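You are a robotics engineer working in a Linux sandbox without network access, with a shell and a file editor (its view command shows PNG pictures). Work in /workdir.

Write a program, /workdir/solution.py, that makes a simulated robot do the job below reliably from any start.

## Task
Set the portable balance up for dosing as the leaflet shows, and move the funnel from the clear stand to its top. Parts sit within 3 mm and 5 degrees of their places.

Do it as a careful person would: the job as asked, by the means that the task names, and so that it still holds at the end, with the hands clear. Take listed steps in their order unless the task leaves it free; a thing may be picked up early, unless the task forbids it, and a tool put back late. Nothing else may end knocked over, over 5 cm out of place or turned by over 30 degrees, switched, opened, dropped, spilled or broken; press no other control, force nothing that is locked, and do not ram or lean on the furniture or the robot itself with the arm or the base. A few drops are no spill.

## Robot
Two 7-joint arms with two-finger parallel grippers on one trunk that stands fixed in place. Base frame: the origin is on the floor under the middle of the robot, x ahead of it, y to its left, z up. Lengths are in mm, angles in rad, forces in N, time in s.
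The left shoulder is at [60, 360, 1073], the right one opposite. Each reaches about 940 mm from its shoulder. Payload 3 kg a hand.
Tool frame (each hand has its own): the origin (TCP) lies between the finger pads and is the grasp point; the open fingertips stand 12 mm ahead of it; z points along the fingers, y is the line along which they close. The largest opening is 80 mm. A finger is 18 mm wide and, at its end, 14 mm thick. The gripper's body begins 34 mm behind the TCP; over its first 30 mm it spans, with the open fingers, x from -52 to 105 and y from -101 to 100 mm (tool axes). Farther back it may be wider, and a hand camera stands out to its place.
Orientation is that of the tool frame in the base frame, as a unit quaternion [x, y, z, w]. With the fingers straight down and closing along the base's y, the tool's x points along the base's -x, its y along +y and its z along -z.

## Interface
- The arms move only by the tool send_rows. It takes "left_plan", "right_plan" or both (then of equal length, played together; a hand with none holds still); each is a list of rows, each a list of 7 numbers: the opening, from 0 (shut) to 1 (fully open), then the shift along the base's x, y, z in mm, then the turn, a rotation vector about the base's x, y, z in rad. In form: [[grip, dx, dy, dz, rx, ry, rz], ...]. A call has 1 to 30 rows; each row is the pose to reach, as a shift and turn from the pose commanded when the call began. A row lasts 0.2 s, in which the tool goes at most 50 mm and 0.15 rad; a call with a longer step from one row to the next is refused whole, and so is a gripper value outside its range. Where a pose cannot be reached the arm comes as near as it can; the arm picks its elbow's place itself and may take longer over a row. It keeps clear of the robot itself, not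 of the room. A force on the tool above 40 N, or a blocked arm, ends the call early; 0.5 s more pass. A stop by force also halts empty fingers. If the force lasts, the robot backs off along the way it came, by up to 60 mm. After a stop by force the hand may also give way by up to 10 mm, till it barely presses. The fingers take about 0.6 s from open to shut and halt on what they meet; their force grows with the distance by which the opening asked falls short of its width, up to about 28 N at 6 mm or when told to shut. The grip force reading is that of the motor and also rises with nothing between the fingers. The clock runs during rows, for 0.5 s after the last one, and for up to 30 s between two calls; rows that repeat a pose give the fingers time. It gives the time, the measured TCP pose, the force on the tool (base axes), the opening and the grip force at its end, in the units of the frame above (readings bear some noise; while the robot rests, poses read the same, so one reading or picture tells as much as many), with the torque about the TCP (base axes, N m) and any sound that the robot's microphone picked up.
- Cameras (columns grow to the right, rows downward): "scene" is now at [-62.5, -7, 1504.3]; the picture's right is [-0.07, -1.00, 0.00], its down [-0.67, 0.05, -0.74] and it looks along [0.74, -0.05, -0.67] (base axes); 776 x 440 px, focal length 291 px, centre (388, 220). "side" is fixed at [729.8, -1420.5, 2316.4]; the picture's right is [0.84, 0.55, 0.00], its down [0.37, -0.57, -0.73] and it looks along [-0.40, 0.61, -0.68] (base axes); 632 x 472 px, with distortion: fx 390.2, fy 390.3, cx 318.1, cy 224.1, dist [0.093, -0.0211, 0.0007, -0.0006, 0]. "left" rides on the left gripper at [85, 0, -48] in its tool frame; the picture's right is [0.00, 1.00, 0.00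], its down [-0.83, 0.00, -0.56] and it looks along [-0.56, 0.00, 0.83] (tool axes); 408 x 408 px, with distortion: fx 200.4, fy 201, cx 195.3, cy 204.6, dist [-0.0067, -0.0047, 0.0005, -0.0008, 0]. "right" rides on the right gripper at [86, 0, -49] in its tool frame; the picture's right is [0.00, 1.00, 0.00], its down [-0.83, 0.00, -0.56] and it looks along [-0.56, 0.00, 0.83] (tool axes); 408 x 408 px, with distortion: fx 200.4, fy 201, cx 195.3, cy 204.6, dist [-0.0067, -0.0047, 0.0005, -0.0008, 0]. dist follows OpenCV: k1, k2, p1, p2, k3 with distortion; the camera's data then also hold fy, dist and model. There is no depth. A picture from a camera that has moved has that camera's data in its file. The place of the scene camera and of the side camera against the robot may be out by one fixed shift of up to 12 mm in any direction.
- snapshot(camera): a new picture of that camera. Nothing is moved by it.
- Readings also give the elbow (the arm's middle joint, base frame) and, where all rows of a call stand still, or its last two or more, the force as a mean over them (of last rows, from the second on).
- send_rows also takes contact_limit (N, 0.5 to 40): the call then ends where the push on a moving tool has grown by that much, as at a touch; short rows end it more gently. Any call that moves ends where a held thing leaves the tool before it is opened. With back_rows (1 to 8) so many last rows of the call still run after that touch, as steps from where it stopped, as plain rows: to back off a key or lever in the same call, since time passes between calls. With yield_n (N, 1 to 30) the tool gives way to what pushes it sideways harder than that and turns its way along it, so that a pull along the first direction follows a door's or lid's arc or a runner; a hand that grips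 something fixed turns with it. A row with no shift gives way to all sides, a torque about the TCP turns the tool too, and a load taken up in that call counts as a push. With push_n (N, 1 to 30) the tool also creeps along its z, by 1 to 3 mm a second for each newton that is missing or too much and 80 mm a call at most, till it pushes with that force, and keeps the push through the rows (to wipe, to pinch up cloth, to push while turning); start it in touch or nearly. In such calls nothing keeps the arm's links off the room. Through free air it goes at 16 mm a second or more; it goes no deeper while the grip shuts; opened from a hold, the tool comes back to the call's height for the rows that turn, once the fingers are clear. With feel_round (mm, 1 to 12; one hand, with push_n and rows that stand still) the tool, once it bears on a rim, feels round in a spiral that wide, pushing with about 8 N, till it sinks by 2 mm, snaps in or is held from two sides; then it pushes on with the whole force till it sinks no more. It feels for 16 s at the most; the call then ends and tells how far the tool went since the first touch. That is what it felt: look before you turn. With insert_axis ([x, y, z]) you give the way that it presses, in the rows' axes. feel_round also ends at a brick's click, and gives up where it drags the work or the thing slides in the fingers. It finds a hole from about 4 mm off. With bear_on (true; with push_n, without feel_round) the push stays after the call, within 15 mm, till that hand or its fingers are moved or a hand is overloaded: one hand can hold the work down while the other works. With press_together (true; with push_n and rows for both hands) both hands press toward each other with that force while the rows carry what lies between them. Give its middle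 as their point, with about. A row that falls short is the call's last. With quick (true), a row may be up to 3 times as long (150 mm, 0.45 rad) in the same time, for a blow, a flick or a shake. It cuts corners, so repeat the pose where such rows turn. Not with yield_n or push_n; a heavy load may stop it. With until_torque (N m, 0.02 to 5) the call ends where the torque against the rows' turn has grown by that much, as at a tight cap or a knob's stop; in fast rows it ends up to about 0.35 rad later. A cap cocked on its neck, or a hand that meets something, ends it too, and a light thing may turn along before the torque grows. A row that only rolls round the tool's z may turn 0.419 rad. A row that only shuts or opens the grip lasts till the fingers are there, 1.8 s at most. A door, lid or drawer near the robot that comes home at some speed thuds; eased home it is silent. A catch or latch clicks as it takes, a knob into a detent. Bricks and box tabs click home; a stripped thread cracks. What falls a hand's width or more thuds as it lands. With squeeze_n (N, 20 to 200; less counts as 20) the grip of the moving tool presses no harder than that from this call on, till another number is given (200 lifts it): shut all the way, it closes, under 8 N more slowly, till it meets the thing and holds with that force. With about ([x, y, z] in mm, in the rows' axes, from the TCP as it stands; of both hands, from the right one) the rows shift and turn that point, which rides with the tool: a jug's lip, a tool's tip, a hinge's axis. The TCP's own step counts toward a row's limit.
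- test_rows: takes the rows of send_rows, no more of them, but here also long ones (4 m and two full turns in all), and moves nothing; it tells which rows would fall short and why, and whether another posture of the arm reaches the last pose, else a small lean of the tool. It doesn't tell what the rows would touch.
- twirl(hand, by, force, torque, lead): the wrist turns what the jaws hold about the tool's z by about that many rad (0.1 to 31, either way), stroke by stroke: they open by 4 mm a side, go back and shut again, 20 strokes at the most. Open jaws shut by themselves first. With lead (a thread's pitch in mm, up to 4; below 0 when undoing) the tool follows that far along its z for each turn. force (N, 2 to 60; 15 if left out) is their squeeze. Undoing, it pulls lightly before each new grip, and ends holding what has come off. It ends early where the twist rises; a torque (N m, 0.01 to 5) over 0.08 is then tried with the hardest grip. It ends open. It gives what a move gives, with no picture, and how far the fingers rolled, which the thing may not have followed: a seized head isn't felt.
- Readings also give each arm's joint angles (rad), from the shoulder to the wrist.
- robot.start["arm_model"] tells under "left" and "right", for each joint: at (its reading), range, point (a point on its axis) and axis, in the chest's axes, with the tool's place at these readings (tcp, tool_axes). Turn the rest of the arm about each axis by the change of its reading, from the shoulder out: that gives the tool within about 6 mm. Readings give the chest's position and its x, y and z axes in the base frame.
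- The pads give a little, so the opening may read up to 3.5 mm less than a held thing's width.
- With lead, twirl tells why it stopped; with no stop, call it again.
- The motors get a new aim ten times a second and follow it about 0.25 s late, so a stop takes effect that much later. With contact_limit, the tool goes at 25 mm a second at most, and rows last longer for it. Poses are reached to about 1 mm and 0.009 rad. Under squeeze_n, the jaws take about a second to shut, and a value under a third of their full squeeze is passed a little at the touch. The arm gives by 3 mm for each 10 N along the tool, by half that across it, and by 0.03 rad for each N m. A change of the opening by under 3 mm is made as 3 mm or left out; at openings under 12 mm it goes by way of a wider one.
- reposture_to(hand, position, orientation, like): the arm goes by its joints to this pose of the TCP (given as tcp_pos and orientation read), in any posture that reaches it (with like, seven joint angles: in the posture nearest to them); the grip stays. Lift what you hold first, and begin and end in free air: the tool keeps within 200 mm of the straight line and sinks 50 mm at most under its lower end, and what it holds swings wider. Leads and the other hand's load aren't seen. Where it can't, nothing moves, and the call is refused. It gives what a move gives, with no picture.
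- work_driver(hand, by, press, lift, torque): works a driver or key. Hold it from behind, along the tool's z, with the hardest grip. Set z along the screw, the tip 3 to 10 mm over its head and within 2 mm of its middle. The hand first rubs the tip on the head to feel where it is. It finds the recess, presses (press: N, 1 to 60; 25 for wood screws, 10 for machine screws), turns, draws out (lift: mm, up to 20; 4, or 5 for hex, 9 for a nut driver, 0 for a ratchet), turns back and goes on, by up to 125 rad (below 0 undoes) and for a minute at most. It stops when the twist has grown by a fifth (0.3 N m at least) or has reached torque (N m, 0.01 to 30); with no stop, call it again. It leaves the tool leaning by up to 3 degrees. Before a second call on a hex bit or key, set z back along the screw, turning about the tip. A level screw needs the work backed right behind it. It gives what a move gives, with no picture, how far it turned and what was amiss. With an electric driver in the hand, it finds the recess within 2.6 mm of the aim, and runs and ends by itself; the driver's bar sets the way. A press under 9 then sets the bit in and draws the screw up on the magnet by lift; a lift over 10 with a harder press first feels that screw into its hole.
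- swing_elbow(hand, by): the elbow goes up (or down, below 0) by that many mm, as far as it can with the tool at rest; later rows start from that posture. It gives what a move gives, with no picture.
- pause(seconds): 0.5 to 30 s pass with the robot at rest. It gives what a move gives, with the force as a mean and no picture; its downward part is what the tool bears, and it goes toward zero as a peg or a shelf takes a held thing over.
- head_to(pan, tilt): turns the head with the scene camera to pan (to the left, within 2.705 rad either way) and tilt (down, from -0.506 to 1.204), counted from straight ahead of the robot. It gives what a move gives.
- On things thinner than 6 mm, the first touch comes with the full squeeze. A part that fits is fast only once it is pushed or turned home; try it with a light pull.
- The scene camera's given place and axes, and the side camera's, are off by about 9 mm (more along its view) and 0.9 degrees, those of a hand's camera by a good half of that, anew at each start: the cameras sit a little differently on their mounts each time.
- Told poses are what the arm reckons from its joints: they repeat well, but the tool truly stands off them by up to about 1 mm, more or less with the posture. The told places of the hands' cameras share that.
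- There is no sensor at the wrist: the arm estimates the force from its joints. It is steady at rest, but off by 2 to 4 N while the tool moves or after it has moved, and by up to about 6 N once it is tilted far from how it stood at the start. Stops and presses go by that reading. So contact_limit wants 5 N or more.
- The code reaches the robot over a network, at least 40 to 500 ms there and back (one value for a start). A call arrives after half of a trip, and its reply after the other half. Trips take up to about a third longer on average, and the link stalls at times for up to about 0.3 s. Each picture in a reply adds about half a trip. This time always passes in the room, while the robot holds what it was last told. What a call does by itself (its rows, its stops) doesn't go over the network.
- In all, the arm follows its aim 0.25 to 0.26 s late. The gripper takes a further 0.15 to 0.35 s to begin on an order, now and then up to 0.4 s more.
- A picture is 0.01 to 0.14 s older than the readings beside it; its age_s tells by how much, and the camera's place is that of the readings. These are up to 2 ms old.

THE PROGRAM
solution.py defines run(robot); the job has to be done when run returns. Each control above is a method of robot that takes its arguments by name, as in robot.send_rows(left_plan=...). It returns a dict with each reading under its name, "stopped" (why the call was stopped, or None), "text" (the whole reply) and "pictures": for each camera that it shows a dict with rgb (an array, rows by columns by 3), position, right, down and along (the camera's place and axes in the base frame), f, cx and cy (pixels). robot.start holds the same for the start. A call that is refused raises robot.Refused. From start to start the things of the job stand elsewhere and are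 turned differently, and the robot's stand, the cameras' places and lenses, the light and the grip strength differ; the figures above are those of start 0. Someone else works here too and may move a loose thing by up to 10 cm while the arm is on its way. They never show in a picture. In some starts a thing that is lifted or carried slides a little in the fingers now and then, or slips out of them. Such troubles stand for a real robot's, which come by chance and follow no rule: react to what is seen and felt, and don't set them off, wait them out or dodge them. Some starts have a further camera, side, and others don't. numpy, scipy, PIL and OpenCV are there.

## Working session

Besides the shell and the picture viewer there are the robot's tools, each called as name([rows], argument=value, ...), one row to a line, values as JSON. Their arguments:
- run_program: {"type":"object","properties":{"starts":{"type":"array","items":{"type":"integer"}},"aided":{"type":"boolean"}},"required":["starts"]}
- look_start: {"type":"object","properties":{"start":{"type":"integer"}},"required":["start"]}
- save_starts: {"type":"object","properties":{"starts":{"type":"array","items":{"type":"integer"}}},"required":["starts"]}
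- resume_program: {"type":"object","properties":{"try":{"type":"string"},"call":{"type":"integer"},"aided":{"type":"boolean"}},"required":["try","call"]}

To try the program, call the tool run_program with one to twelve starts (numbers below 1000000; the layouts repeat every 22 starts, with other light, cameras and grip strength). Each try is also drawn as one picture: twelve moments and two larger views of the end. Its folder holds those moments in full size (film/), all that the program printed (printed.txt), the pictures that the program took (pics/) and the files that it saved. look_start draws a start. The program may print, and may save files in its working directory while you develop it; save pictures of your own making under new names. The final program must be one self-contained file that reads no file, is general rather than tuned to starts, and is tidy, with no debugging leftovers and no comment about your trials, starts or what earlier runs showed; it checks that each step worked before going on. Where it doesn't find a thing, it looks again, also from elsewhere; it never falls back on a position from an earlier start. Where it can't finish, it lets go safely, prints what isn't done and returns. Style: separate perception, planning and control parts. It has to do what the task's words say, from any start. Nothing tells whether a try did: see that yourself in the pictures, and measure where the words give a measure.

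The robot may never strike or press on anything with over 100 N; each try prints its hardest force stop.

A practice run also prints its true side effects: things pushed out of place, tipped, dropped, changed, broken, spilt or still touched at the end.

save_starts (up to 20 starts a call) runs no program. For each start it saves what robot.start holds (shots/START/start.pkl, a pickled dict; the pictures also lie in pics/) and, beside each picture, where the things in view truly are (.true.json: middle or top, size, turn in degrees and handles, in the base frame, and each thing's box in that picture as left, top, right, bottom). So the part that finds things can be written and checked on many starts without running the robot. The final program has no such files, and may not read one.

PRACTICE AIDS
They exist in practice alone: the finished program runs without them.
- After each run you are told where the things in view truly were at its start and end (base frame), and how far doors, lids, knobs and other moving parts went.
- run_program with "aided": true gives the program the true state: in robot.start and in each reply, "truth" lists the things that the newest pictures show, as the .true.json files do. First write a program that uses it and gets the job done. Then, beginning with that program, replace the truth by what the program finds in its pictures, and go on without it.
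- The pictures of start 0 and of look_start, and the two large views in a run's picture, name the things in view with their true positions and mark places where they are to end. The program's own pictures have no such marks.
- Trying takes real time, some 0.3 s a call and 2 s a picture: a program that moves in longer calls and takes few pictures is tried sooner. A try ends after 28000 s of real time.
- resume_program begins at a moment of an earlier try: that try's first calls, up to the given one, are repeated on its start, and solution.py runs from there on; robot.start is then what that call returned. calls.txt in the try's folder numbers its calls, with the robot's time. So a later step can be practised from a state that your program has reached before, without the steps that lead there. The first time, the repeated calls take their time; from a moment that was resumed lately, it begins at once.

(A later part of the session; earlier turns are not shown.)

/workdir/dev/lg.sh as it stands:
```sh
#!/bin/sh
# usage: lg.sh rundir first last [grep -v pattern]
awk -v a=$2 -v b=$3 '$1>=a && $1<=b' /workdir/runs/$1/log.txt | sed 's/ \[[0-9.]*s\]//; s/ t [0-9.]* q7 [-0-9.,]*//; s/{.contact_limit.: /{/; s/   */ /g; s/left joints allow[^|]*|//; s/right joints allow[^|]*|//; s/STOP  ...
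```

```bash
cd /workdir && ls && wc -l src/*.py solution.py && cat dev/build.sh && cat dev/sum.sh && ls runs | tail -8
```

```text
__pycache__
dev
pics
runs
shots
solution.py
src
start0
truth.py
v
   143 src/a_geometry.py
   117 src/b_shapes_core.py
   155 src/c_shapes.py
   166 src/d_perception_core.py
   161 src/e_fit.py
   165 src/e_scene.py
    96 src/f_planning_core.py
   269 src/f_planning_more.py
   104 src/g_control.py
   373 src/h_job.py
  1835 solution.py
  3584 total
#!/bin/sh
# usage: build.sh [extra dev files...]  -> solution.py
cd /workdir && cat src/*.py "$@" > solution.py && python3 -m py_compile solution.py
#!/bin/sh
# usage: sum.sh run starts...
r=$1; shift
for s in "$@"; do echo "== $s"; W=250 /workdir/dev/lg.sh ${r}_start$s 0 9999 | grep 'TROUBLE\|STOP\|ODD\|heard\|Error\|NOWAY\|TEST\|SLIDE' | sed 's/STOP \([0-9]*\) (\([a-z]*\) hand): the force on the tool.*/STOP force/; s/ | stopped.*//' | awk '/ODD/{if(o++>1)next} /SLIDE/{if($3==p)next; p=$3} /TEST/{if(t++>1)next} {print}' | head -${N:-14} | cut -c1-${W:-130}; done
027_start16
028_start18
029_start11
030_start11
031_start11
032_start11
033_start18
033_start6
```

```bash
cd /workdir && cat src/h_job.py
```

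```text
# ======================================================================================
# The job
# ======================================================================================

# Each look of a survey: the point aimed at (x, and y toward the arm's own side), the distance, the
# heading (toward that side) and the pitch.
SURVEYS = (((740, 230, 400, 0, 20), (770, 90, 400, -35, 34), (760, 130, 340, -85, 38),
            (790, 170, 400, -140, 14), (780, 260, 330, -185, 4), (690, 210, 330, -185, 22)),
           ((680, 330, 300, -180, 10), (860, 320, 360, -10, 40), (860, 130, 380, -25, 42), (660, 80, 340, -40, 20)))
ARRIVAL_GAP, HOVER_GAP = 30.0, 5.0
# Where a part is tried, one place after the other, till it enters its seat: ahead and to the left.
SIDESTEPS = ((0, 0), (1.3, 0), (-1.3, 0), (0, 1.2), (0, -1.2), (2.5, 0), (-2.5, 0), (0, 0))
POST_SQUEEZE = 12.0
DRAG_PRESS = 2.0
ATTEMPTS = 8


class Job:
    def __init__(self, robot):
        self.robot = robot
        self.arms = [Arm(robot, side) for side in SIDE_SIGN]
        self.scene = Scene()
        self.balance_home = None
        self.transfer = None

    def partner(self, arm):
        return self.arms[1 - self.arms.index(arm)]

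    def arm_for(self, transfer):
        return next(arm for arm in self.arms if arm.reach is transfer.reach)

    def arms_by_nearness(self, thing):
        return sorted(self.arms, key=lambda arm: np.linalg.norm(arm.reach.shoulder - thing.position))

    # ---- moving and looking

    def look(self, arm):
        picture = self.robot.snapshot(camera=arm.side)["pictures"][arm.side]
        blockers = [Thing(hand_shape(round(arm.width), False), arm.pose), *self.partner(arm).bodies()]
        return View(arm.side, picture, self.scene.mounts[arm.side], blockers)

    def try_travel(self, arm, pose):
        """Takes the arm to the pose, if there is a clear way that it can follow."""
        pace = (28, 6) if arm.load else (42, 7.5)
        arm.aim = arm.pose
        paths = clear_paths(arm.reach, arm.aim, pose, max(arm.width, arm.opening), arm.load,
                            self.scene.obstacles(), self.partner(arm).bodies(), *pace)
        path = next(filter(arm.can_follow, itertools.islice(paths, 12)), None)
        if path and not drive({arm: path + path[-1:]}):
            raise Trouble(f"the {arm.side} arm was stopped on its way")
        return path is not None

    def travel(self, arm, pose):
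        """Takes the arm to the pose. Tells whether the other arm could stay where it was."""
        if self.try_travel(arm, pose):
            return True
        self.park(self.partner(arm))
        if not self.try_travel(arm, pose):
            raise Trouble(f"the {arm.side} arm has no clear way")
        return False

    def park(self, arm):
        if not self.try_travel(arm, frame((500, arm.reach.sign * 330, self.scene.bench + 300), tool_turn(0, 0))):
            raise Trouble(f"the {arm.side} arm has no clear way back")

    def survey(self, arm, looks):
        views, sign = [], arm.reach.sign
        arm.opening = FULL_OPENING
        for x, y, away, heading, pitch in looks:
            self.travel(arm, looking_at(np.array([x, sign * y, self.scene.bench]), away, sign * heading, pitch))
            views.append(self.look(arm))
        self.park(arm)
        return views

    def find_everything(self):
        views = []
        for looks in SURVEYS:
            for arm in self.arms:
                views += self.survey(arm, looks)
            self.scene.calibrate(views)
            if all([self.scene.seek(views, thing) for thing in list(self.scene.unfound)]):
                self.balance_home = self.scene.balance.pose
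                return
        raise Stuck("the " + ", ".join(thing.shape.name for thing in self.scene.unfound) + " could not be found")

    def find_again(self, arm, thing, views):
        """Seeks a thing that is not where it was: in the views at hand, then from elsewhere."""
        if self.scene.seek(views, thing):
            return
        self.rise(arm)
        self.park(self.partner(arm))
        for looks in SURVEYS:
            for seeker in (arm, self.partner(arm)):
                if self.scene.seek(self.survey(seeker, looks), thing):
                    return
        raise Stuck(f"the {thing.shape.name} could not be found again")

    def rise(self, arm):
        """Goes straight up till the fingertips, or the foot of what they hold, are over everything loose."""
        lowest = (arm.pose @ arm.load.in_hand)[2, 3] if arm.load else arm.pose[2, 3] - 15
        by = max(self.scene.bench + CRUISING_HEIGHT - lowest, 0)
        if by > 1:
            arm.move_to(raised(arm.aim, by), 20, None)

    # ---- the balance

    def bring_balance_into_reach(self):
        """Slides the balance a little by its two front posts, if a pane's slots are out of reach."""
        scene, balance = self.scene, self.scene.balance
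        reach = self.arms_by_nearness(scene.waiting[PANE][0])[0].reach
        spare = pane_reach(reach, balance.pose)
        if spare > AMPLE_REACH - 8:
            return
        beside = [thing for thing in scene.obstacles(balance, *scene.seated.values()) if thing.shape is not BENCH]
        goal = plan_balance_move(reach, balance, self.balance_home, beside)
        if pane_reach(reach, goal) < max(spare + 5, AMPLE_REACH - 8 if scene.waiting[PAN] else SPARE_REACH):
            return
        grasps = {arm: post_grasp(arm.reach.sign, 15) for arm in self.arms}
        for arm, grasp in grasps.items():
            self.rise(arm)
            self.park(arm)
        for arm, grasp in grasps.items():
            arm.opening = 36
            self.travel(arm, raised(balance.pose @ grasp, 60))
        views = [self.look(arm) for arm in self.arms]
        if not scene.confirm(views, balance):
            raise Trouble("the balance is not where it was")
        drive({arm: arm.reach.line(arm.aim, raised(balance.pose @ grasp, 30), 10) for arm, grasp in grasps.items()})
        if not drive({arm: arm.reach.line(arm.aim, balance.pose @ grasp, 4) for arm, grasp in grasps.items()},
                     GENTLE_CONTACT):
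            raise Trouble("a finger met something at the balance's posts")
        for arm in self.arms:
            arm.opening = POST_SQUEEZE
        drive({arm: [arm.aim] * 5 for arm in self.arms})
        for _ in range(ATTEMPTS):
            steps = sliding(balance.pose, goal, 4)
            arrived = drive({arm: [step @ grasp for step in steps] for arm, grasp in grasps.items()}, 25)
            scene.move(balance, balance_between(*[arm.pose for arm in self.arms], balance.position[2]))
            if arrived:
                break
        for arm in self.arms:
            arm.opening = 36
        drive({arm: [arm.aim] * 5 for arm in self.arms})
        drive({arm: arm.reach.line(arm.aim, raised(arm.aim, 60), 12) for arm in self.arms})
        views = [self.look(arm) for arm in self.arms]
        if not scene.confirm(views, balance):
            self.find_again(self.arms[0], balance, views)
        for arm in self.arms:
            self.park(arm)

    # ---- one part

    def post_observer(self, arm, transfer, seat):
        """Sets the other hand's camera where it sees the part enter its seat."""
        observer, scene = self.partner(arm), self.scene
        hover = raised(transfer.goal, seat.depth + HOVER_GAP)
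        poses = [pose @ transfer.grasp for pose in (hover, transfer.goal, transfer.source,
                                                    raised(transfer.source, CRUISING_HEIGHT))]
        worker = [body for pose in poses for body in arm_bodies(arm.reach, pose, GRIPS[seat.part].opening)]
        sights = apply(hover, np.vstack([solid.skin for solid in seat.part.solids]))
        sights = sights[sights[:, 2] < poses[0][2, 3] - 10]
        posts = view_poses(observer.reach, hover[:3, 3], arm.reach.angles(poses[0])[0], sights, scene.obstacles(),
                           worker + arm.bodies())
        observer.opening = FULL_OPENING
        if not any(self.try_travel(observer, post) for post in itertools.islice(posts, 10)):
            raise Trouble("there is no place to watch from")

    def sight(self, arm, part):
        if not self.scene.confirm([self.look(arm)], part):
            raise Trouble(f"the {part.shape.name} is not where it was")

    def go_over(self, arm, transfer):
        part = transfer.part
        part.pose, arm.opening = transfer.source, GRIPS[part.shape].opening
        gap = max(self.scene.bench + CRUISING_HEIGHT - part.position[2] - part.shape.height, 30)
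        self.travel(arm, raised(part.pose @ transfer.grasp, grasp_depth(part.shape, transfer.grasp) + gap))

    def pick_up(self, arm, transfer):
        """Takes the part from above, looking at it again and again on the way down."""
        scene, part, grip = self.scene, transfer.part, GRIPS[transfer.part.shape]
        just_over = grasp_depth(part.shape, transfer.grasp) + 10
        self.sight(arm, part)
        arm.move_to(raised(part.pose @ transfer.grasp, just_over), 15, None)
        self.sight(arm, part)
        arm.settle(raised(part.pose @ transfer.grasp, just_over))
        arm.move_to(raised(arm.aim, -just_over), 4, GENTLE_CONTACT)
        scene.confirm([self.look(arm)], part)
        load = Load(part, inverse(transfer.grasp), inverse(arm.pose) @ part.pose)
        transfer.source = part.pose = arm.pose @ load.in_hand
        arm.set_opening(0)
        if not grip.is_met_by(arm.width):
            raise Trouble(f"the {part.shape.name} was not between the fingers")
        scene.waiting[part.shape].remove(part)
        arm.load = load
        arm.move_to(raised(arm.aim, 30), 5)
        self.rise(arm)

    def line_up(self, arm, seat, aside):
        """Brings the held part just over its seat, as both cameras see it, and then aside by a little."""
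        scene, load = self.scene, arm.load
        for _ in range(5):
            views = [self.look(arm), self.look(self.partner(arm))]
            if not scene.measure_held(views, load, arm.pose, seat):
                raise Trouble(f"the {seat.part.name} is not in the hand as it should be")
            hover = raised(nearest_like(seat.part, scene.place_of(seat), load.thing.pose), seat.depth + HOVER_GAP)
            hover = shifted(hover, turn(Z, arm.reach.angles(arm.pose)[0])[:, :2] @ aside)
            miss = twist_between(load.thing.pose, hover)
            if np.less(sizes(miss * (1, 1, 0.3, 1, 1, 1)), seat.play).all():
                break
            arm.settle(hover @ inverse(load.in_hand))

    def put_in(self, arm, transfer, seat):
        """Carries the held part to its seat and lowers it in."""
        scene, load = self.scene, arm.load

        def height():
            return (arm.pose @ load.in_hand)[2, 3] - scene.place_of(seat)[2, 3]

        arrival = raised(nearest_like(seat.part, scene.place_of(seat), transfer.goal), seat.depth + ARRIVAL_GAP)
        high = raised(arrival, max(scene.bench + CRUISING_HEIGHT - arrival[2, 3], 0))
        if not self.travel(arm, high @ inverse(load.in_hand)):
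            self.post_observer(arm, transfer, seat)
        arm.move_to(arrival @ inverse(load.in_hand))
        for aside in SIDESTEPS:
            self.line_up(arm, seat, aside)
            top = arm.aim
            if arm.feel_to(raised(top, -min(height(), HOVER_GAP + 8)), 1.5) and height() > 1:
                arm.feel_to(raised(arm.aim, -height()), 3, 10)
            if height() < min(seat.depth / 2.4, 5):
                return
            arm.move_to(top)
        raise Trouble(f"the {seat.part.name} would not go in")

    def set_down(self, arm, place):
        """Puts the held part down by feel, where it waits again."""
        in_hand = arm.load.in_hand
        self.rise(arm)
        self.travel(arm, raised(place, self.scene.bench + CRUISING_HEIGHT - place[2, 3]) @ inverse(in_hand))
        arm.move_to(raised(place, 60) @ inverse(in_hand), 15, None)
        for aside in SIDESTEPS:
            arm.settle(shifted(raised(place, 30), place[:3, :2] @ aside) @ inverse(in_hand))
            arm.feel_to(raised(arm.aim, -30), 3)
            if (arm.pose @ in_hand)[2, 3] < place[2, 3] + 12:
                break
        part = self.let_go(arm)
        part.pose = upright((*part.position[:2], place[2, 3]), yaw_of(part.pose))
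        self.scene.waiting[part.shape].append(part)
        self.rise(arm)

    def let_go(self, arm):
        """Opens the fingers and draws them off the part, which is handed back."""
        load, arm.load = arm.load, None
        part = load.thing
        part.pose = arm.pose @ load.in_hand
        arm.set_opening(GRIPS[part.shape].opening)
        arm.feel_to(raised(arm.aim, grasp_depth(part.shape, inverse(load.taken)) + 35), 5, FIRM_CONTACT)
        return part

    def check_seat(self, part, seat):
        """Looks whether the part sits right, and notes it if so. Tells whether it is at the seat at all."""
        miss = self.scene.measure_seated([self.look(arm) for arm in self.arms], part, seat)
        if np.less(miss, TOLERANCE).all():
            self.scene.seated[seat] = part
        return np.isfinite(miss).all()

    def draw_nearer(self, lid):
        """Drags a lid that is out of reach toward the robot, with the fingertips pressed on its rim."""
        arm = self.arms_by_nearness(lid)[0]
        drag = plan_drag(arm.reach, lid, self.scene.obstacles(lid))
        if not drag:
            raise Stuck("the lid is out of reach")
        press, shift = drag
        self.park(self.partner(arm))
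        arm.opening = 0
        self.travel(arm, raised(press, 40))
        self.sight(arm, lid)
        if not arm.feel_to(raised(press, -8), 3):
            arm.move_to(raised(arm.aim, -DRAG_PRESS), 5, None)
            arm.move_to(shifted(arm.aim, shift), 5, None)
        arm.move_to(raised(arm.aim, 40), 10, None)
        arm.opening = FULL_OPENING
        self.rise(arm)
        self.find_again(arm, lid, [self.look(arm)])

    # ---- the whole

    def advance(self, seat):
        """Takes the next step toward filling the seat."""
        scene, self.transfer = self.scene, None
        if scene.waiting[PANE] and seat.part is not VIAL:
            self.bring_balance_into_reach()
        transfer, whole_way = plan_step([arm.reach for arm in self.arms], seat, scene)
        if not transfer and seat.part is LID:
            return self.draw_nearer(scene.waiting[LID][0])
        if not transfer:
            raise Stuck(f"the {seat.part.name} or its place is out of reach")
        arm, self.transfer = self.arm_for(transfer), transfer
        self.go_over(arm, transfer)
        if not whole_way:
            self.park(self.partner(arm))
            self.pick_up(arm, transfer)
            return self.set_down(arm, transfer.goal)
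        self.post_observer(arm, transfer, seat)
        self.pick_up(arm, transfer)
        self.put_in(arm, transfer, seat)
        self.check_seat(self.let_go(arm), seat)
        self.rise(arm)
        if seat not in scene.seated:
            raise Trouble(f"the {seat.part.name} does not seem to sit right")

    def free_hands(self):
        """Puts back what is still held, and lifts both hands clear."""
        for arm in self.arms:
            if arm.load and not arm.lost_load:
                self.set_down(arm, self.transfer.source)
            arm.load = None
            arm.set_opening(max(arm.opening, arm.width + 12))
            self.rise(arm)

    def recover(self, seat):
        """Frees the hands after a step went wrong, and finds out how things lie now."""
        scene, transfer = self.scene, self.transfer
        self.free_hands()
        part = transfer.part if transfer else scene.waiting[seat.part][0]
        arm = self.arm_for(transfer) if transfer else self.arms_by_nearness(part)[0]
        self.find_again(arm, scene.balance, [self.look(arm) for arm in self.arms])
        if part not in scene.waiting[part.shape]:
            over_seat = np.linalg.norm((arm.pose - scene.place_of(seat))[:2, 3]) < 80
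            at_seat = over_seat and self.check_seat(part, seat)
            if seat in scene.seated:
                return
            scene.waiting[part.shape].append(part)
            if at_seat:
                return
            part.pose = transfer.source
        self.find_again(arm, part, [self.look(arm)])

    def fill(self, seat):
        troubled = False
        for _ in range(ATTEMPTS):
            try:
                if troubled:
                    self.recover(seat)
                if seat not in self.scene.seated:
                    self.advance(seat)
                troubled = False
            except Trouble as trouble:
                print(f"Trying again, as {trouble}.")
                troubled = True
            if seat in self.scene.seated:
                return
        raise Stuck(f"the {seat.part.name} could not be put in")

    def withdraw(self):
        """Ends with empty hands, clear of everything."""
        for step in (self.free_hands, *(functools.partial(self.park, arm) for arm in self.arms)):
            try:
                step()
            except Trouble as trouble:
                print(f"While withdrawing, {trouble}.")


def run(robot):
    job = Job(robot)
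    try:
        job.find_everything()
        for seat in SEATS:
            job.fill(seat)
    except (Stuck, Trouble) as reason:
        print(f"Stopped, as {reason}.")
    job.withdraw()
    undone = [seat.name for seat in SEATS if seat not in job.scene.seated]
    print("Not done: " + "; ".join(undone) if undone else "The balance is set up.")
```

```bash
cd /workdir && cat src/a_geometry.py src/b_shapes_core.py src/c_shapes.py
```

```text
"""Sets a portable balance up for dosing, in the order of its leaflet.

The pan goes on the spindle, the vial into the pan, the four panes between the posts, the lid on
the posts, the black cup into the lid's collar and the funnel into the cup.

The file has five parts: geometry, the shapes of the things, perception, planning and control,
followed by the job itself. Lengths are in mm, angles in degrees and forces in N. A pose is a 4 x 4
matrix in the robot's base frame.
"""
import functools
import heapq
import itertools
from dataclasses import dataclass

import cv2
import numpy as np
from scipy.linalg import block_diag
from scipy.ndimage import gaussian_filter1d, maximum_filter
from scipy.spatial import ConvexHull
from scipy.spatial.transform import Rotation

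# ======================================================================================
# Geometry
# ======================================================================================

X, Y, Z = np.eye(3)


def unit(v):
    v = np.asarray(v, float)
    return v / np.maximum(np.linalg.norm(v, axis=-1, keepdims=True), 1e-12)


def turn(axis, degrees):
    return Rotation.from_rotvec(np.radians(degrees) * unit(axis)).as_matrix()


def rotvec(rotation):
    return Rotation.from_matrix(rotation).as_rotvec()


def frame(position=(0, 0, 0), rotation=np.eye(3)):
    pose = np.eye(4)
    pose[:3, :3], pose[:3, 3] = rotation, position
    return pose


def upright(position, yaw=0.0):
    return frame(position, turn(Z, yaw))


def inverse(pose):
    return frame(-pose[:3, :3].T @ pose[:3, 3], pose[:3, :3].T)


def apply(pose, points):
    return np.asarray(points, float) @ pose[:3, :3].T + pose[:3, 3]


def shifted(pose, by):
    return frame(pose[:3, 3] + by, pose[:3, :3])


def raised(pose, by):
    return shifted(pose, by * Z)


def nudged(pose, twist):
    """The pose shifted by twist[:3] and turned about its origin by twist[3:] (rad), in its own axes."""
    return pose @ frame(twist[:3], Rotation.from_rotvec(twist[3:]).as_matrix())


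def twist_between(pose, other):
    step = inverse(pose) @ other
    return np.r_[step[:3, 3], rotvec(step[:3, :3])]


def sizes(twist):
    """How far a twist shifts and how far it turns."""
    return np.linalg.norm(twist[:3]), np.degrees(np.linalg.norm(twist[3:]))


def yaw_of(pose):
    return np.degrees(np.arctan2(pose[1, 0], pose[0, 0]))


def lean_of(pose):
    return np.degrees(np.arccos(np.clip(pose[2, 2], -1, 1)))


def wrap(degrees, period=360.0):
    return (degrees + period / 2) % period - period / 2


def distance(pose, other):
    return np.linalg.norm(pose[:3, 3] - other[:3, 3])


class Solid:
    """A convex body, given by its corners."""

    def __init__(self, corners):
        self.corners = np.asarray(corners, float)
        self.hull = ConvexHull(self.corners)
        planes = np.unique(self.hull.equations.round(4), axis=0)
        self.normals, self.offsets = planes[:, :3], planes[:, 3]
        self.centre = (self.corners.min(0) + self.corners.max(0)) / 2
        self.radius = np.linalg.norm(self.corners - self.centre, axis=1).max()

    def gap(self, points):
        """A lower bound of each point's distance from the body; below zero inside it."""
        return (points @ self.normals.T + self.offsets).max(axis=1)

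    def cuts(self, starts, ends, grown=0.0):
        """Whether each line from start to end passes through the body, grown on all sides."""
        a = starts @ self.normals.T + self.offsets - grown
        b = ends @ self.normals.T + self.offsets - grown
        crossing = a / np.where(a == b, 1e-12, a - b)
        enter = np.where((a > 0) & (b <= 0), crossing, 0).max(axis=1)
        leave = np.where((a <= 0) & (b > 0), crossing, 1).min(axis=1)
        return (enter < leave) & ~((a > 0) & (b > 0)).any(axis=1)

    def skin(self):
        """Points all over the surface."""
        spacing, points = np.clip(self.radius / 14, 5, 14), []
        for a, b, c in self.corners[self.hull.simplices]:
            n = int(2 * max(map(np.linalg.norm, (a - b, b - c, c - a))) / spacing) + 1
            i, j = np.nonzero(np.add.outer(np.arange(n + 1), np.arange(n + 1)) <= n)
            points.append(a + np.outer(i / n, b - a) + np.outer(j / n, c - a))
        points = np.vstack([self.corners] + points)
        _, first = np.unique(np.floor(points / spacing), axis=0, return_index=True)
        return points[first]


def box(xs, ys, zs):
    return Solid(list(itertools.product(xs, ys, zs)))


def drum(*profile):
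    """A convex solid of revolution about z; the profile lists (radius, height)."""
    angles = np.linspace(0, 2 * np.pi, 16, endpoint=False)
    return Solid([(r * np.cos(a), r * np.sin(a), z) for r, z in profile for a in angles])


# ======================================================================================
# Shapes
# ======================================================================================

# What sets an edge off in a picture: any change, or the thing's being darker, lighter, greener,
# redder, or both darker and greener than what lies beside it.
ANY, DARK, LIGHT, GREEN, RED, DARK_GREEN = range(6)

EDGE = np.dtype([("point", float, 3), ("tangent", float, 3), ("outward", float, 3),
                 ("faces", float, (2, 3)), ("cue", int), ("width", float), ("outline", bool)])
EDGE_SPACING = 3.0


def edge_points(points, tangent, outward, faces, cue, width, outline):
    edges = np.zeros(len(points), EDGE)
    edges["point"], edges["tangent"], edges["outward"] = points, unit(tangent), unit(outward)
    edges["faces"][:, 0], edges["faces"][:, 1] = faces
    edges["cue"], edges["width"], edges["outline"] = cue, width, outline
    return edges


def moved(edges, pose):
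    edges = edges.copy()
    edges["point"] = apply(pose, edges["point"])
    for key in ("tangent", "outward", "faces"):
        edges[key] = edges[key] @ pose[:3, :3].T
    return edges


def along(a, b):
    a, b = np.asarray(a, float), np.asarray(b, float)
    n = max(1, round(np.linalg.norm(b - a) / EDGE_SPACING))
    return a + np.outer((np.arange(n) + 0.5) / n, b - a), b - a


def corner(a, b, face, other_face, cue):
    """A straight edge between two faces, which counts where it is part of the outline."""
    return edge_points(*along(a, b), np.add(face, other_face), (face, other_face), cue, 0, True)


def border(a, b, face, outward, cue):
    """The straight border of a patch on a face."""
    return edge_points(*along(a, b), outward, (face, face), cue, 0, False)


def stripe(a, b, face, width, cue):
    """A narrow straight line on a face, or in free air if the face is zero."""
    return edge_points(*along(a, b), Z, (face, face), cue, width, False)


def ring(radius, height, face, cue, width=0.0, outline=False, inward=False):
    """A circle about z on a level face (1 up, -1 down, 0 in glass)."""
    angles = np.linspace(0, 2 * np.pi, round(2 * np.pi * radius / 2.0), endpoint=False)
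    radial = np.c_[np.cos(angles), np.sin(angles), 0 * angles]
    outward = radial + face * Z if outline else -radial if inward else radial
    return edge_points(radius * radial + height * Z, np.cross(Z, radial), outward,
                       (face * Z, radial if outline else face * Z), cue, width, outline)


def hoop(radius, height, upper, cue, width=0.0):
    """The upper (1) or lower (-1) border of a band round a wall about z, or a line round that wall."""
    edges = ring(radius, height, 0, cue, width)
    edges["faces"] = edges["outward"][:, None]
    edges["outward"] = upper * Z
    return edges


def wall_outline(low, high, cue, eye):
    """The two lines along which the eye grazes a round wall between two (radius, height) points."""
    (r0, z0), (r1, z1) = low, high
    grazing = (r0 + (eye[2] - z0) * (r1 - r0) / (z1 - z0)) / max(np.hypot(eye[0], eye[1]), 1e-6)
    if abs(grazing) > 0.97:
        return []
    lines = []
    for sign in (1, -1):
        angle = np.arctan2(eye[1], eye[0]) + sign * np.arccos(grazing)
        radial = np.array([np.cos(angle), np.sin(angle), 0])
        lines.append(border(r0 * radial + z0 * Z, r1 * radial + z1 * Z, 0 * Z, radial, cue))
    return lines


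class Shape:
    """What a thing looks like and the room that it takes, in its own frame (z up from its foot).

    The marks are the few level edges by which it is sought from above. It looks the same after a
    turn by the period, which is zero for a round thing."""

    def __init__(self, name, solids, edges=(), walls=(), marks=(), opaque=True, period=360):
        self.name, self.solids, self.walls = name, solids, walls
        self.edges, self.marks = (np.concatenate([np.zeros(0, EDGE), *e]) for e in (edges, marks))
        self.opaque, self.period = opaque, period
        self.corners = np.vstack([solid.corners for solid in solids])
        self.height = self.corners[:, 2].max()
        self.centres = np.array([solid.centre for solid in solids])
        self.radii = np.array([solid.radius for solid in solids])

    def edges_seen_from(self, eye):
        edges = np.concatenate([self.edges] + [line for wall in self.walls
                                               for line in wall_outline(*wall, eye)])
        sight = unit(eye - edges["point"])
        facing = np.einsum("nfk,nk->nf", edges["faces"], sight)
        in_air = ~edges["faces"].any(axis=(1, 2))
        on_outline = (facing.max(axis=1) > 0) & (facing.min(axis=1) < 0)
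        edges = edges[np.where(edges["outline"], on_outline, in_air | (facing[:, 0] > 0.2))]
        if self.opaque and len(edges):
            sight = unit(eye - edges["point"])
            starts = edges["point"] + 1.0 * sight
            behind = edges["point"] + 1.5 * edges["outward"] - 2.0 * sight
            hidden = np.zeros(len(edges), bool)
            for solid in self.solids:
                hidden |= solid.cuts(starts, eye[None], -0.4)
                if not self.period:
                    hidden |= edges["outline"] & solid.cuts(behind, behind - 100 * sight)
            edges = edges[~hidden]
        return edges
SIDES = ((X, Y), (Y, -X), (-X, -Y), (-Y, X))
DECK, POST_TOP, POST_INNER, POST_OUTER, SLOT = 45.7, 146.0, 49.2, 63.2, 57.1
PLATE = 12.8
RACK_SLOTS = [frame((0, y, 8.0)) for y in (-60, -20, 20, 60)]


def balance_shape():
    """The origin lies under the spindle, and the display is on the side of -x."""
    body = [(x, k * y, z) for k in (-1, 1) for x, y, z in
            ((-136, 76, 0), (76, 76, 0), (-136, 74, 19), (76, 76, 25), (-76, 70, 43), (-68, 70, DECK),
             (70, 70, DECK))]
    solids, edges = [Solid(body)], []
    faces = ((POST_OUTER, 1), (POST_INNER, -1))
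    for u, v in SIDES:
        solids.append(Solid([a * u + b * v + z * Z for a, _ in faces for b, _ in faces
                             for z in (DECK, POST_TOP)]))
        for (a, out_a), (b, out_b) in itertools.product(faces, faces):
            foot = a * u + b * v
            edges.append(corner(foot + (DECK + 2) * Z, foot + (POST_TOP - 3) * Z, out_a * u, out_b * v, DARK))
        for p, q in ((u, v), (v, u)):
            foot = SLOT * p + POST_INNER * q
            edges.append(stripe(foot + (DECK + 4) * Z, foot + (POST_TOP - 8) * Z, -q, 4, DARK))
    tray = [border(47.2 * u - 40 * v + DECK * Z, 47.2 * u + 40 * v + DECK * Z, Z, u, DARK) for u, v in SIDES]
    high, low, left, right = np.array([-86.95, 0, 39.65]), np.array([-112.35, 0, 29.7]), 57.3 * Y, -13.3 * Y
    up = unit(high - low)
    sides = ((high + left, high + right, up), (low + left, low + right, -up),
             (high + left, low + left, Y), (high + right, low + right, -Y))
    display = [border(a, b, np.cross(up, Y), outward, DARK) for a, b, outward in sides]
    green = [border((a - 2 * outward) * (1, 1, 0) + 35 * Z, (b - 2 * outward) * (1, 1, 0) + 35 * Z, Z,
                    outward, GREEN) for a, b, outward in sides]
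    return Shape("balance", solids, edges + tray + display + [ring(12.8, 47, 1, ANY)], marks=green + tray)


def pan_shape():
    """Its glossy wall fades into the ground when seen steeply, so the foot counts only from the side."""
    foot = hoop(27.8, 0.6, -1, DARK)
    foot["faces"] = unit(foot["faces"] - 0.25 * Z)
    return Shape("pan", [drum((28, 0), (28, 13)), drum((16.5, 13), (16.5, 26))],
                 [foot, ring(27.65, 12.7, 1, DARK, outline=True), ring(15.9, 26, 1, DARK, outline=True),
                  hoop(14.2, 26, 1, LIGHT)],
                 [((27.8, 2), (27.8, 12), DARK), ((16.5, 15), (16.5, 25), DARK)],
                 [ring(28.5, 7, 1, DARK)], period=0)


def vial_shape():
    rim = ring(8.75, 57.3, 1, LIGHT, width=2.5)
    return Shape("vial", [drum((12.4, 0), (12.4, 39), (9.5, 57))],
                 [rim, ring(7.5, 57.3, 1, LIGHT, inward=True), hoop(12.4, 35.3, 1, ANY),
                  hoop(12.4, 19.7, -1, ANY), hoop(11.5, 0.5, -1, ANY)],
                 [((12.2, 3), (12.2, 17), ANY), ((12.5, 21), (12.5, 34), ANY),
                  ((12.3, 39), (9.3, 47), ANY), ((9.3, 48), (9.3, 56), ANY)],
                 [rim], opaque=False, period=0)


def pane_shape():
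    """The pane spans x and z. Its green edges show from outside, and through the glass from either side."""
    edges = []
    for k, z in ((-1, 1.1), (1, 96.9)):
        edges += [stripe((-51, 0, z), (51, 0, z), face, 3.5, DARK_GREEN) for face in (k * Z, Y, -Y)]
        edges += [stripe((k * 52.8, 0, 5), (k * 52.8, 0, 93), face, 2.5, DARK_GREEN) for face in (k * X, Y, -Y)]
        edges += 4 * [border((j * 53, 0, z - 1), (j * 53, 0, z + 1), face, j * X, DARK_GREEN)
                      for j in (-1, 1) for face in (Y, -Y)]
    top = stripe((-51, 0, 96.9), (51, 0, 96.9), Z, 3.5, GREEN)
    return Shape("pane", [box((-53, 53), (-1.5, 1.5), (0, 98))], edges, marks=[top], opaque=False, period=180)


def rack_shape():
    """The panes stand across y."""
    edges, marks = [], []
    for (u, v), (out, half) in zip(SIDES, 2 * ((42, 82), (84, 40))):
        a, b = out * u - half * v, out * u + half * v
        edges += [corner(a + 6.3 * Z, b + 6.3 * Z, Z, u, DARK), corner(a, b, -Z, u, DARK)]
        marks.append(border(a + 3 * Z, b + 3 * Z, Z, u, DARK))
    return Shape("rack", [box((-42, 42), (-84, 84), (0, 6.3)), box((-36, 36), (-68, 68), (6.3, 28))],
                 edges, marks=marks, period=180)


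def lid_shape():
    lines, edges = [], [ring(24.5, 28.9, 1, LIGHT), ring(17.4, 28.9, 1, DARK)]
    for u, v in SIDES:
        middle, rim = 59.15 * u + PLATE * Z, 67.9 * u + PLATE * Z
        lines.append(stripe(middle - 50 * v, middle + 50 * v, Z, 3.5, RED))
        edges.append(corner(rim - 66 * v, rim + 66 * v, Z, u, ANY))
        edges += 3 * [corner(67.9 * (u + v) + Z, 67.9 * (u + v) + 12 * Z, u, v, ANY)]
    return Shape("lid", [box((-68, 68), (-68, 68), (0, PLATE)), drum((24.5, PLATE), (24.5, 29))],
                 lines + edges, 2 * [((24.5, 15), (24.5, 28), ANY)], lines, period=90)


def cup_shape():
    return Shape("cup", [drum((17, 0), (17, 20)), drum((24, 20), (24, 42))],
                 [ring(23.75, 42, 1, DARK, outline=True), ring(23.75, 20, -1, DARK, outline=True),
                  ring(16.5, 0.8, -1, DARK, outline=True)],
                 [((23.75, 21), (23.75, 41), DARK), ((16.85, 4), (16.85, 19), DARK)],
                 [ring(25, 32, 1, DARK)], period=0)


def funnel_shape():
    rim = ring(27.1, 91.8, 1, LIGHT, width=2.0)
    return Shape("funnel", [drum((5, 0), (5, 42)), drum((5, 42), (28, 86), (28, 92))],
                 [rim, hoop(27.3, 89.3, -1, LIGHT), *2 * [hoop(5, 0.2, -1, ANY)]],
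                 [((5, 2), (5, 36), ANY), ((6.6, 45), (24.9, 80), DARK)], [rim], opaque=False, period=0)


@functools.cache
def hand_shape(opening, whole=True):
    """The gripper in the tool frame: whole, or only those parts that its own camera can see."""
    body = [(j * x, k * 102, z) for x, z in ((14, -34), (24, -45), (31, -75), (31, -126))
            for j in (-1, 1) for k in (-1, 1)]
    solids = [Solid(body)]
    if whole:
        solids += [box((-52, -28), (-16, 16), (-92, -52)), box((70, 105), (-16, 16), (-70, -34)),
                   box((28, 70), (-6, 6), (-62, -48)), drum((52, -126), (52, -280))]
    for k in (-1, 1):
        for sections in (((9, 0, 14, 12), (9, 0, 15, -6)), ((9, 5, 16, -6), (11, 9, 27, -34))):
            solids.append(Solid([(j * x, k * (opening / 2 + y), z) for x, *ys, z in sections
                                 for j in (-1, 1) for y in ys]))
    return Shape("hand", solids)


BALANCE, PAN, VIAL, PANE = balance_shape(), pan_shape(), vial_shape(), pane_shape()
LID, CUP, FUNNEL, RACK = lid_shape(), cup_shape(), funnel_shape(), rack_shape()
STAND = Shape("stand", [box((-72, 72), (-38, 38), (0, 84))], opaque=False)
FOREARM = Shape("forearm", [drum((45, -60), (75, -25), (70, 400))])

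BENCH = Shape("bench", [box((450, 1400), (-1200, 1200), (-200, 0))], opaque=False)
BACK_OF_BENCH = Shape("back of the bench", [box((1020, 1400), (-1200, 1200), (0, 400))], opaque=False)

# The height of each thing's foot over the bench while it waits for its turn, and where else it may
# come to stand after a fall.
WAITING_HEIGHT = {BALANCE: 0, RACK: 0, LID: 0, PAN: 0, CUP: 64, FUNNEL: 24, VIAL: 0}
OTHER_HEIGHTS = {CUP: (0, STAND.height), LID: (RACK.height,)}


@dataclass(eq=False)
class Seat:
    """A part's place on its holder. It enters from straight above, over the given depth, when it is
    lined up within the play (mm and degrees)."""
    name: str
    part: Shape
    holder: Shape
    pose: np.ndarray
    depth: float
    play: tuple


SEATS = [Seat("the pan on the spindle", PAN, BALANCE, upright((0, 0, 49)), 6, (0.6, 1.5)),
         Seat("the vial in the pan", VIAL, PAN, upright((0, 0, 14)), 12, (0.9, 1.5)),
         *[Seat(f"the {name} pane in its slots", PANE, BALANCE,
                upright((0, 0, DECK), yaw) @ upright((SLOT, 0, 0), 90), POST_TOP - DECK, (0.8, 0.7))
           for name, yaw in (("back", 0), ("right", -90), ("front", 180), ("left", 90))],
         Seat("the lid on the posts", LID, BALANCE, upright((0, 0, 140)), 6, (0.8, 0.8)),
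         Seat("the cup in the lid's collar", CUP, LID, upright((0, 0, 10)), 19, (0.8, 1.5)),
         Seat("the funnel in the cup", FUNNEL, CUP, upright((0, 0, -27)), 69, (1.5, 2.0))]
```

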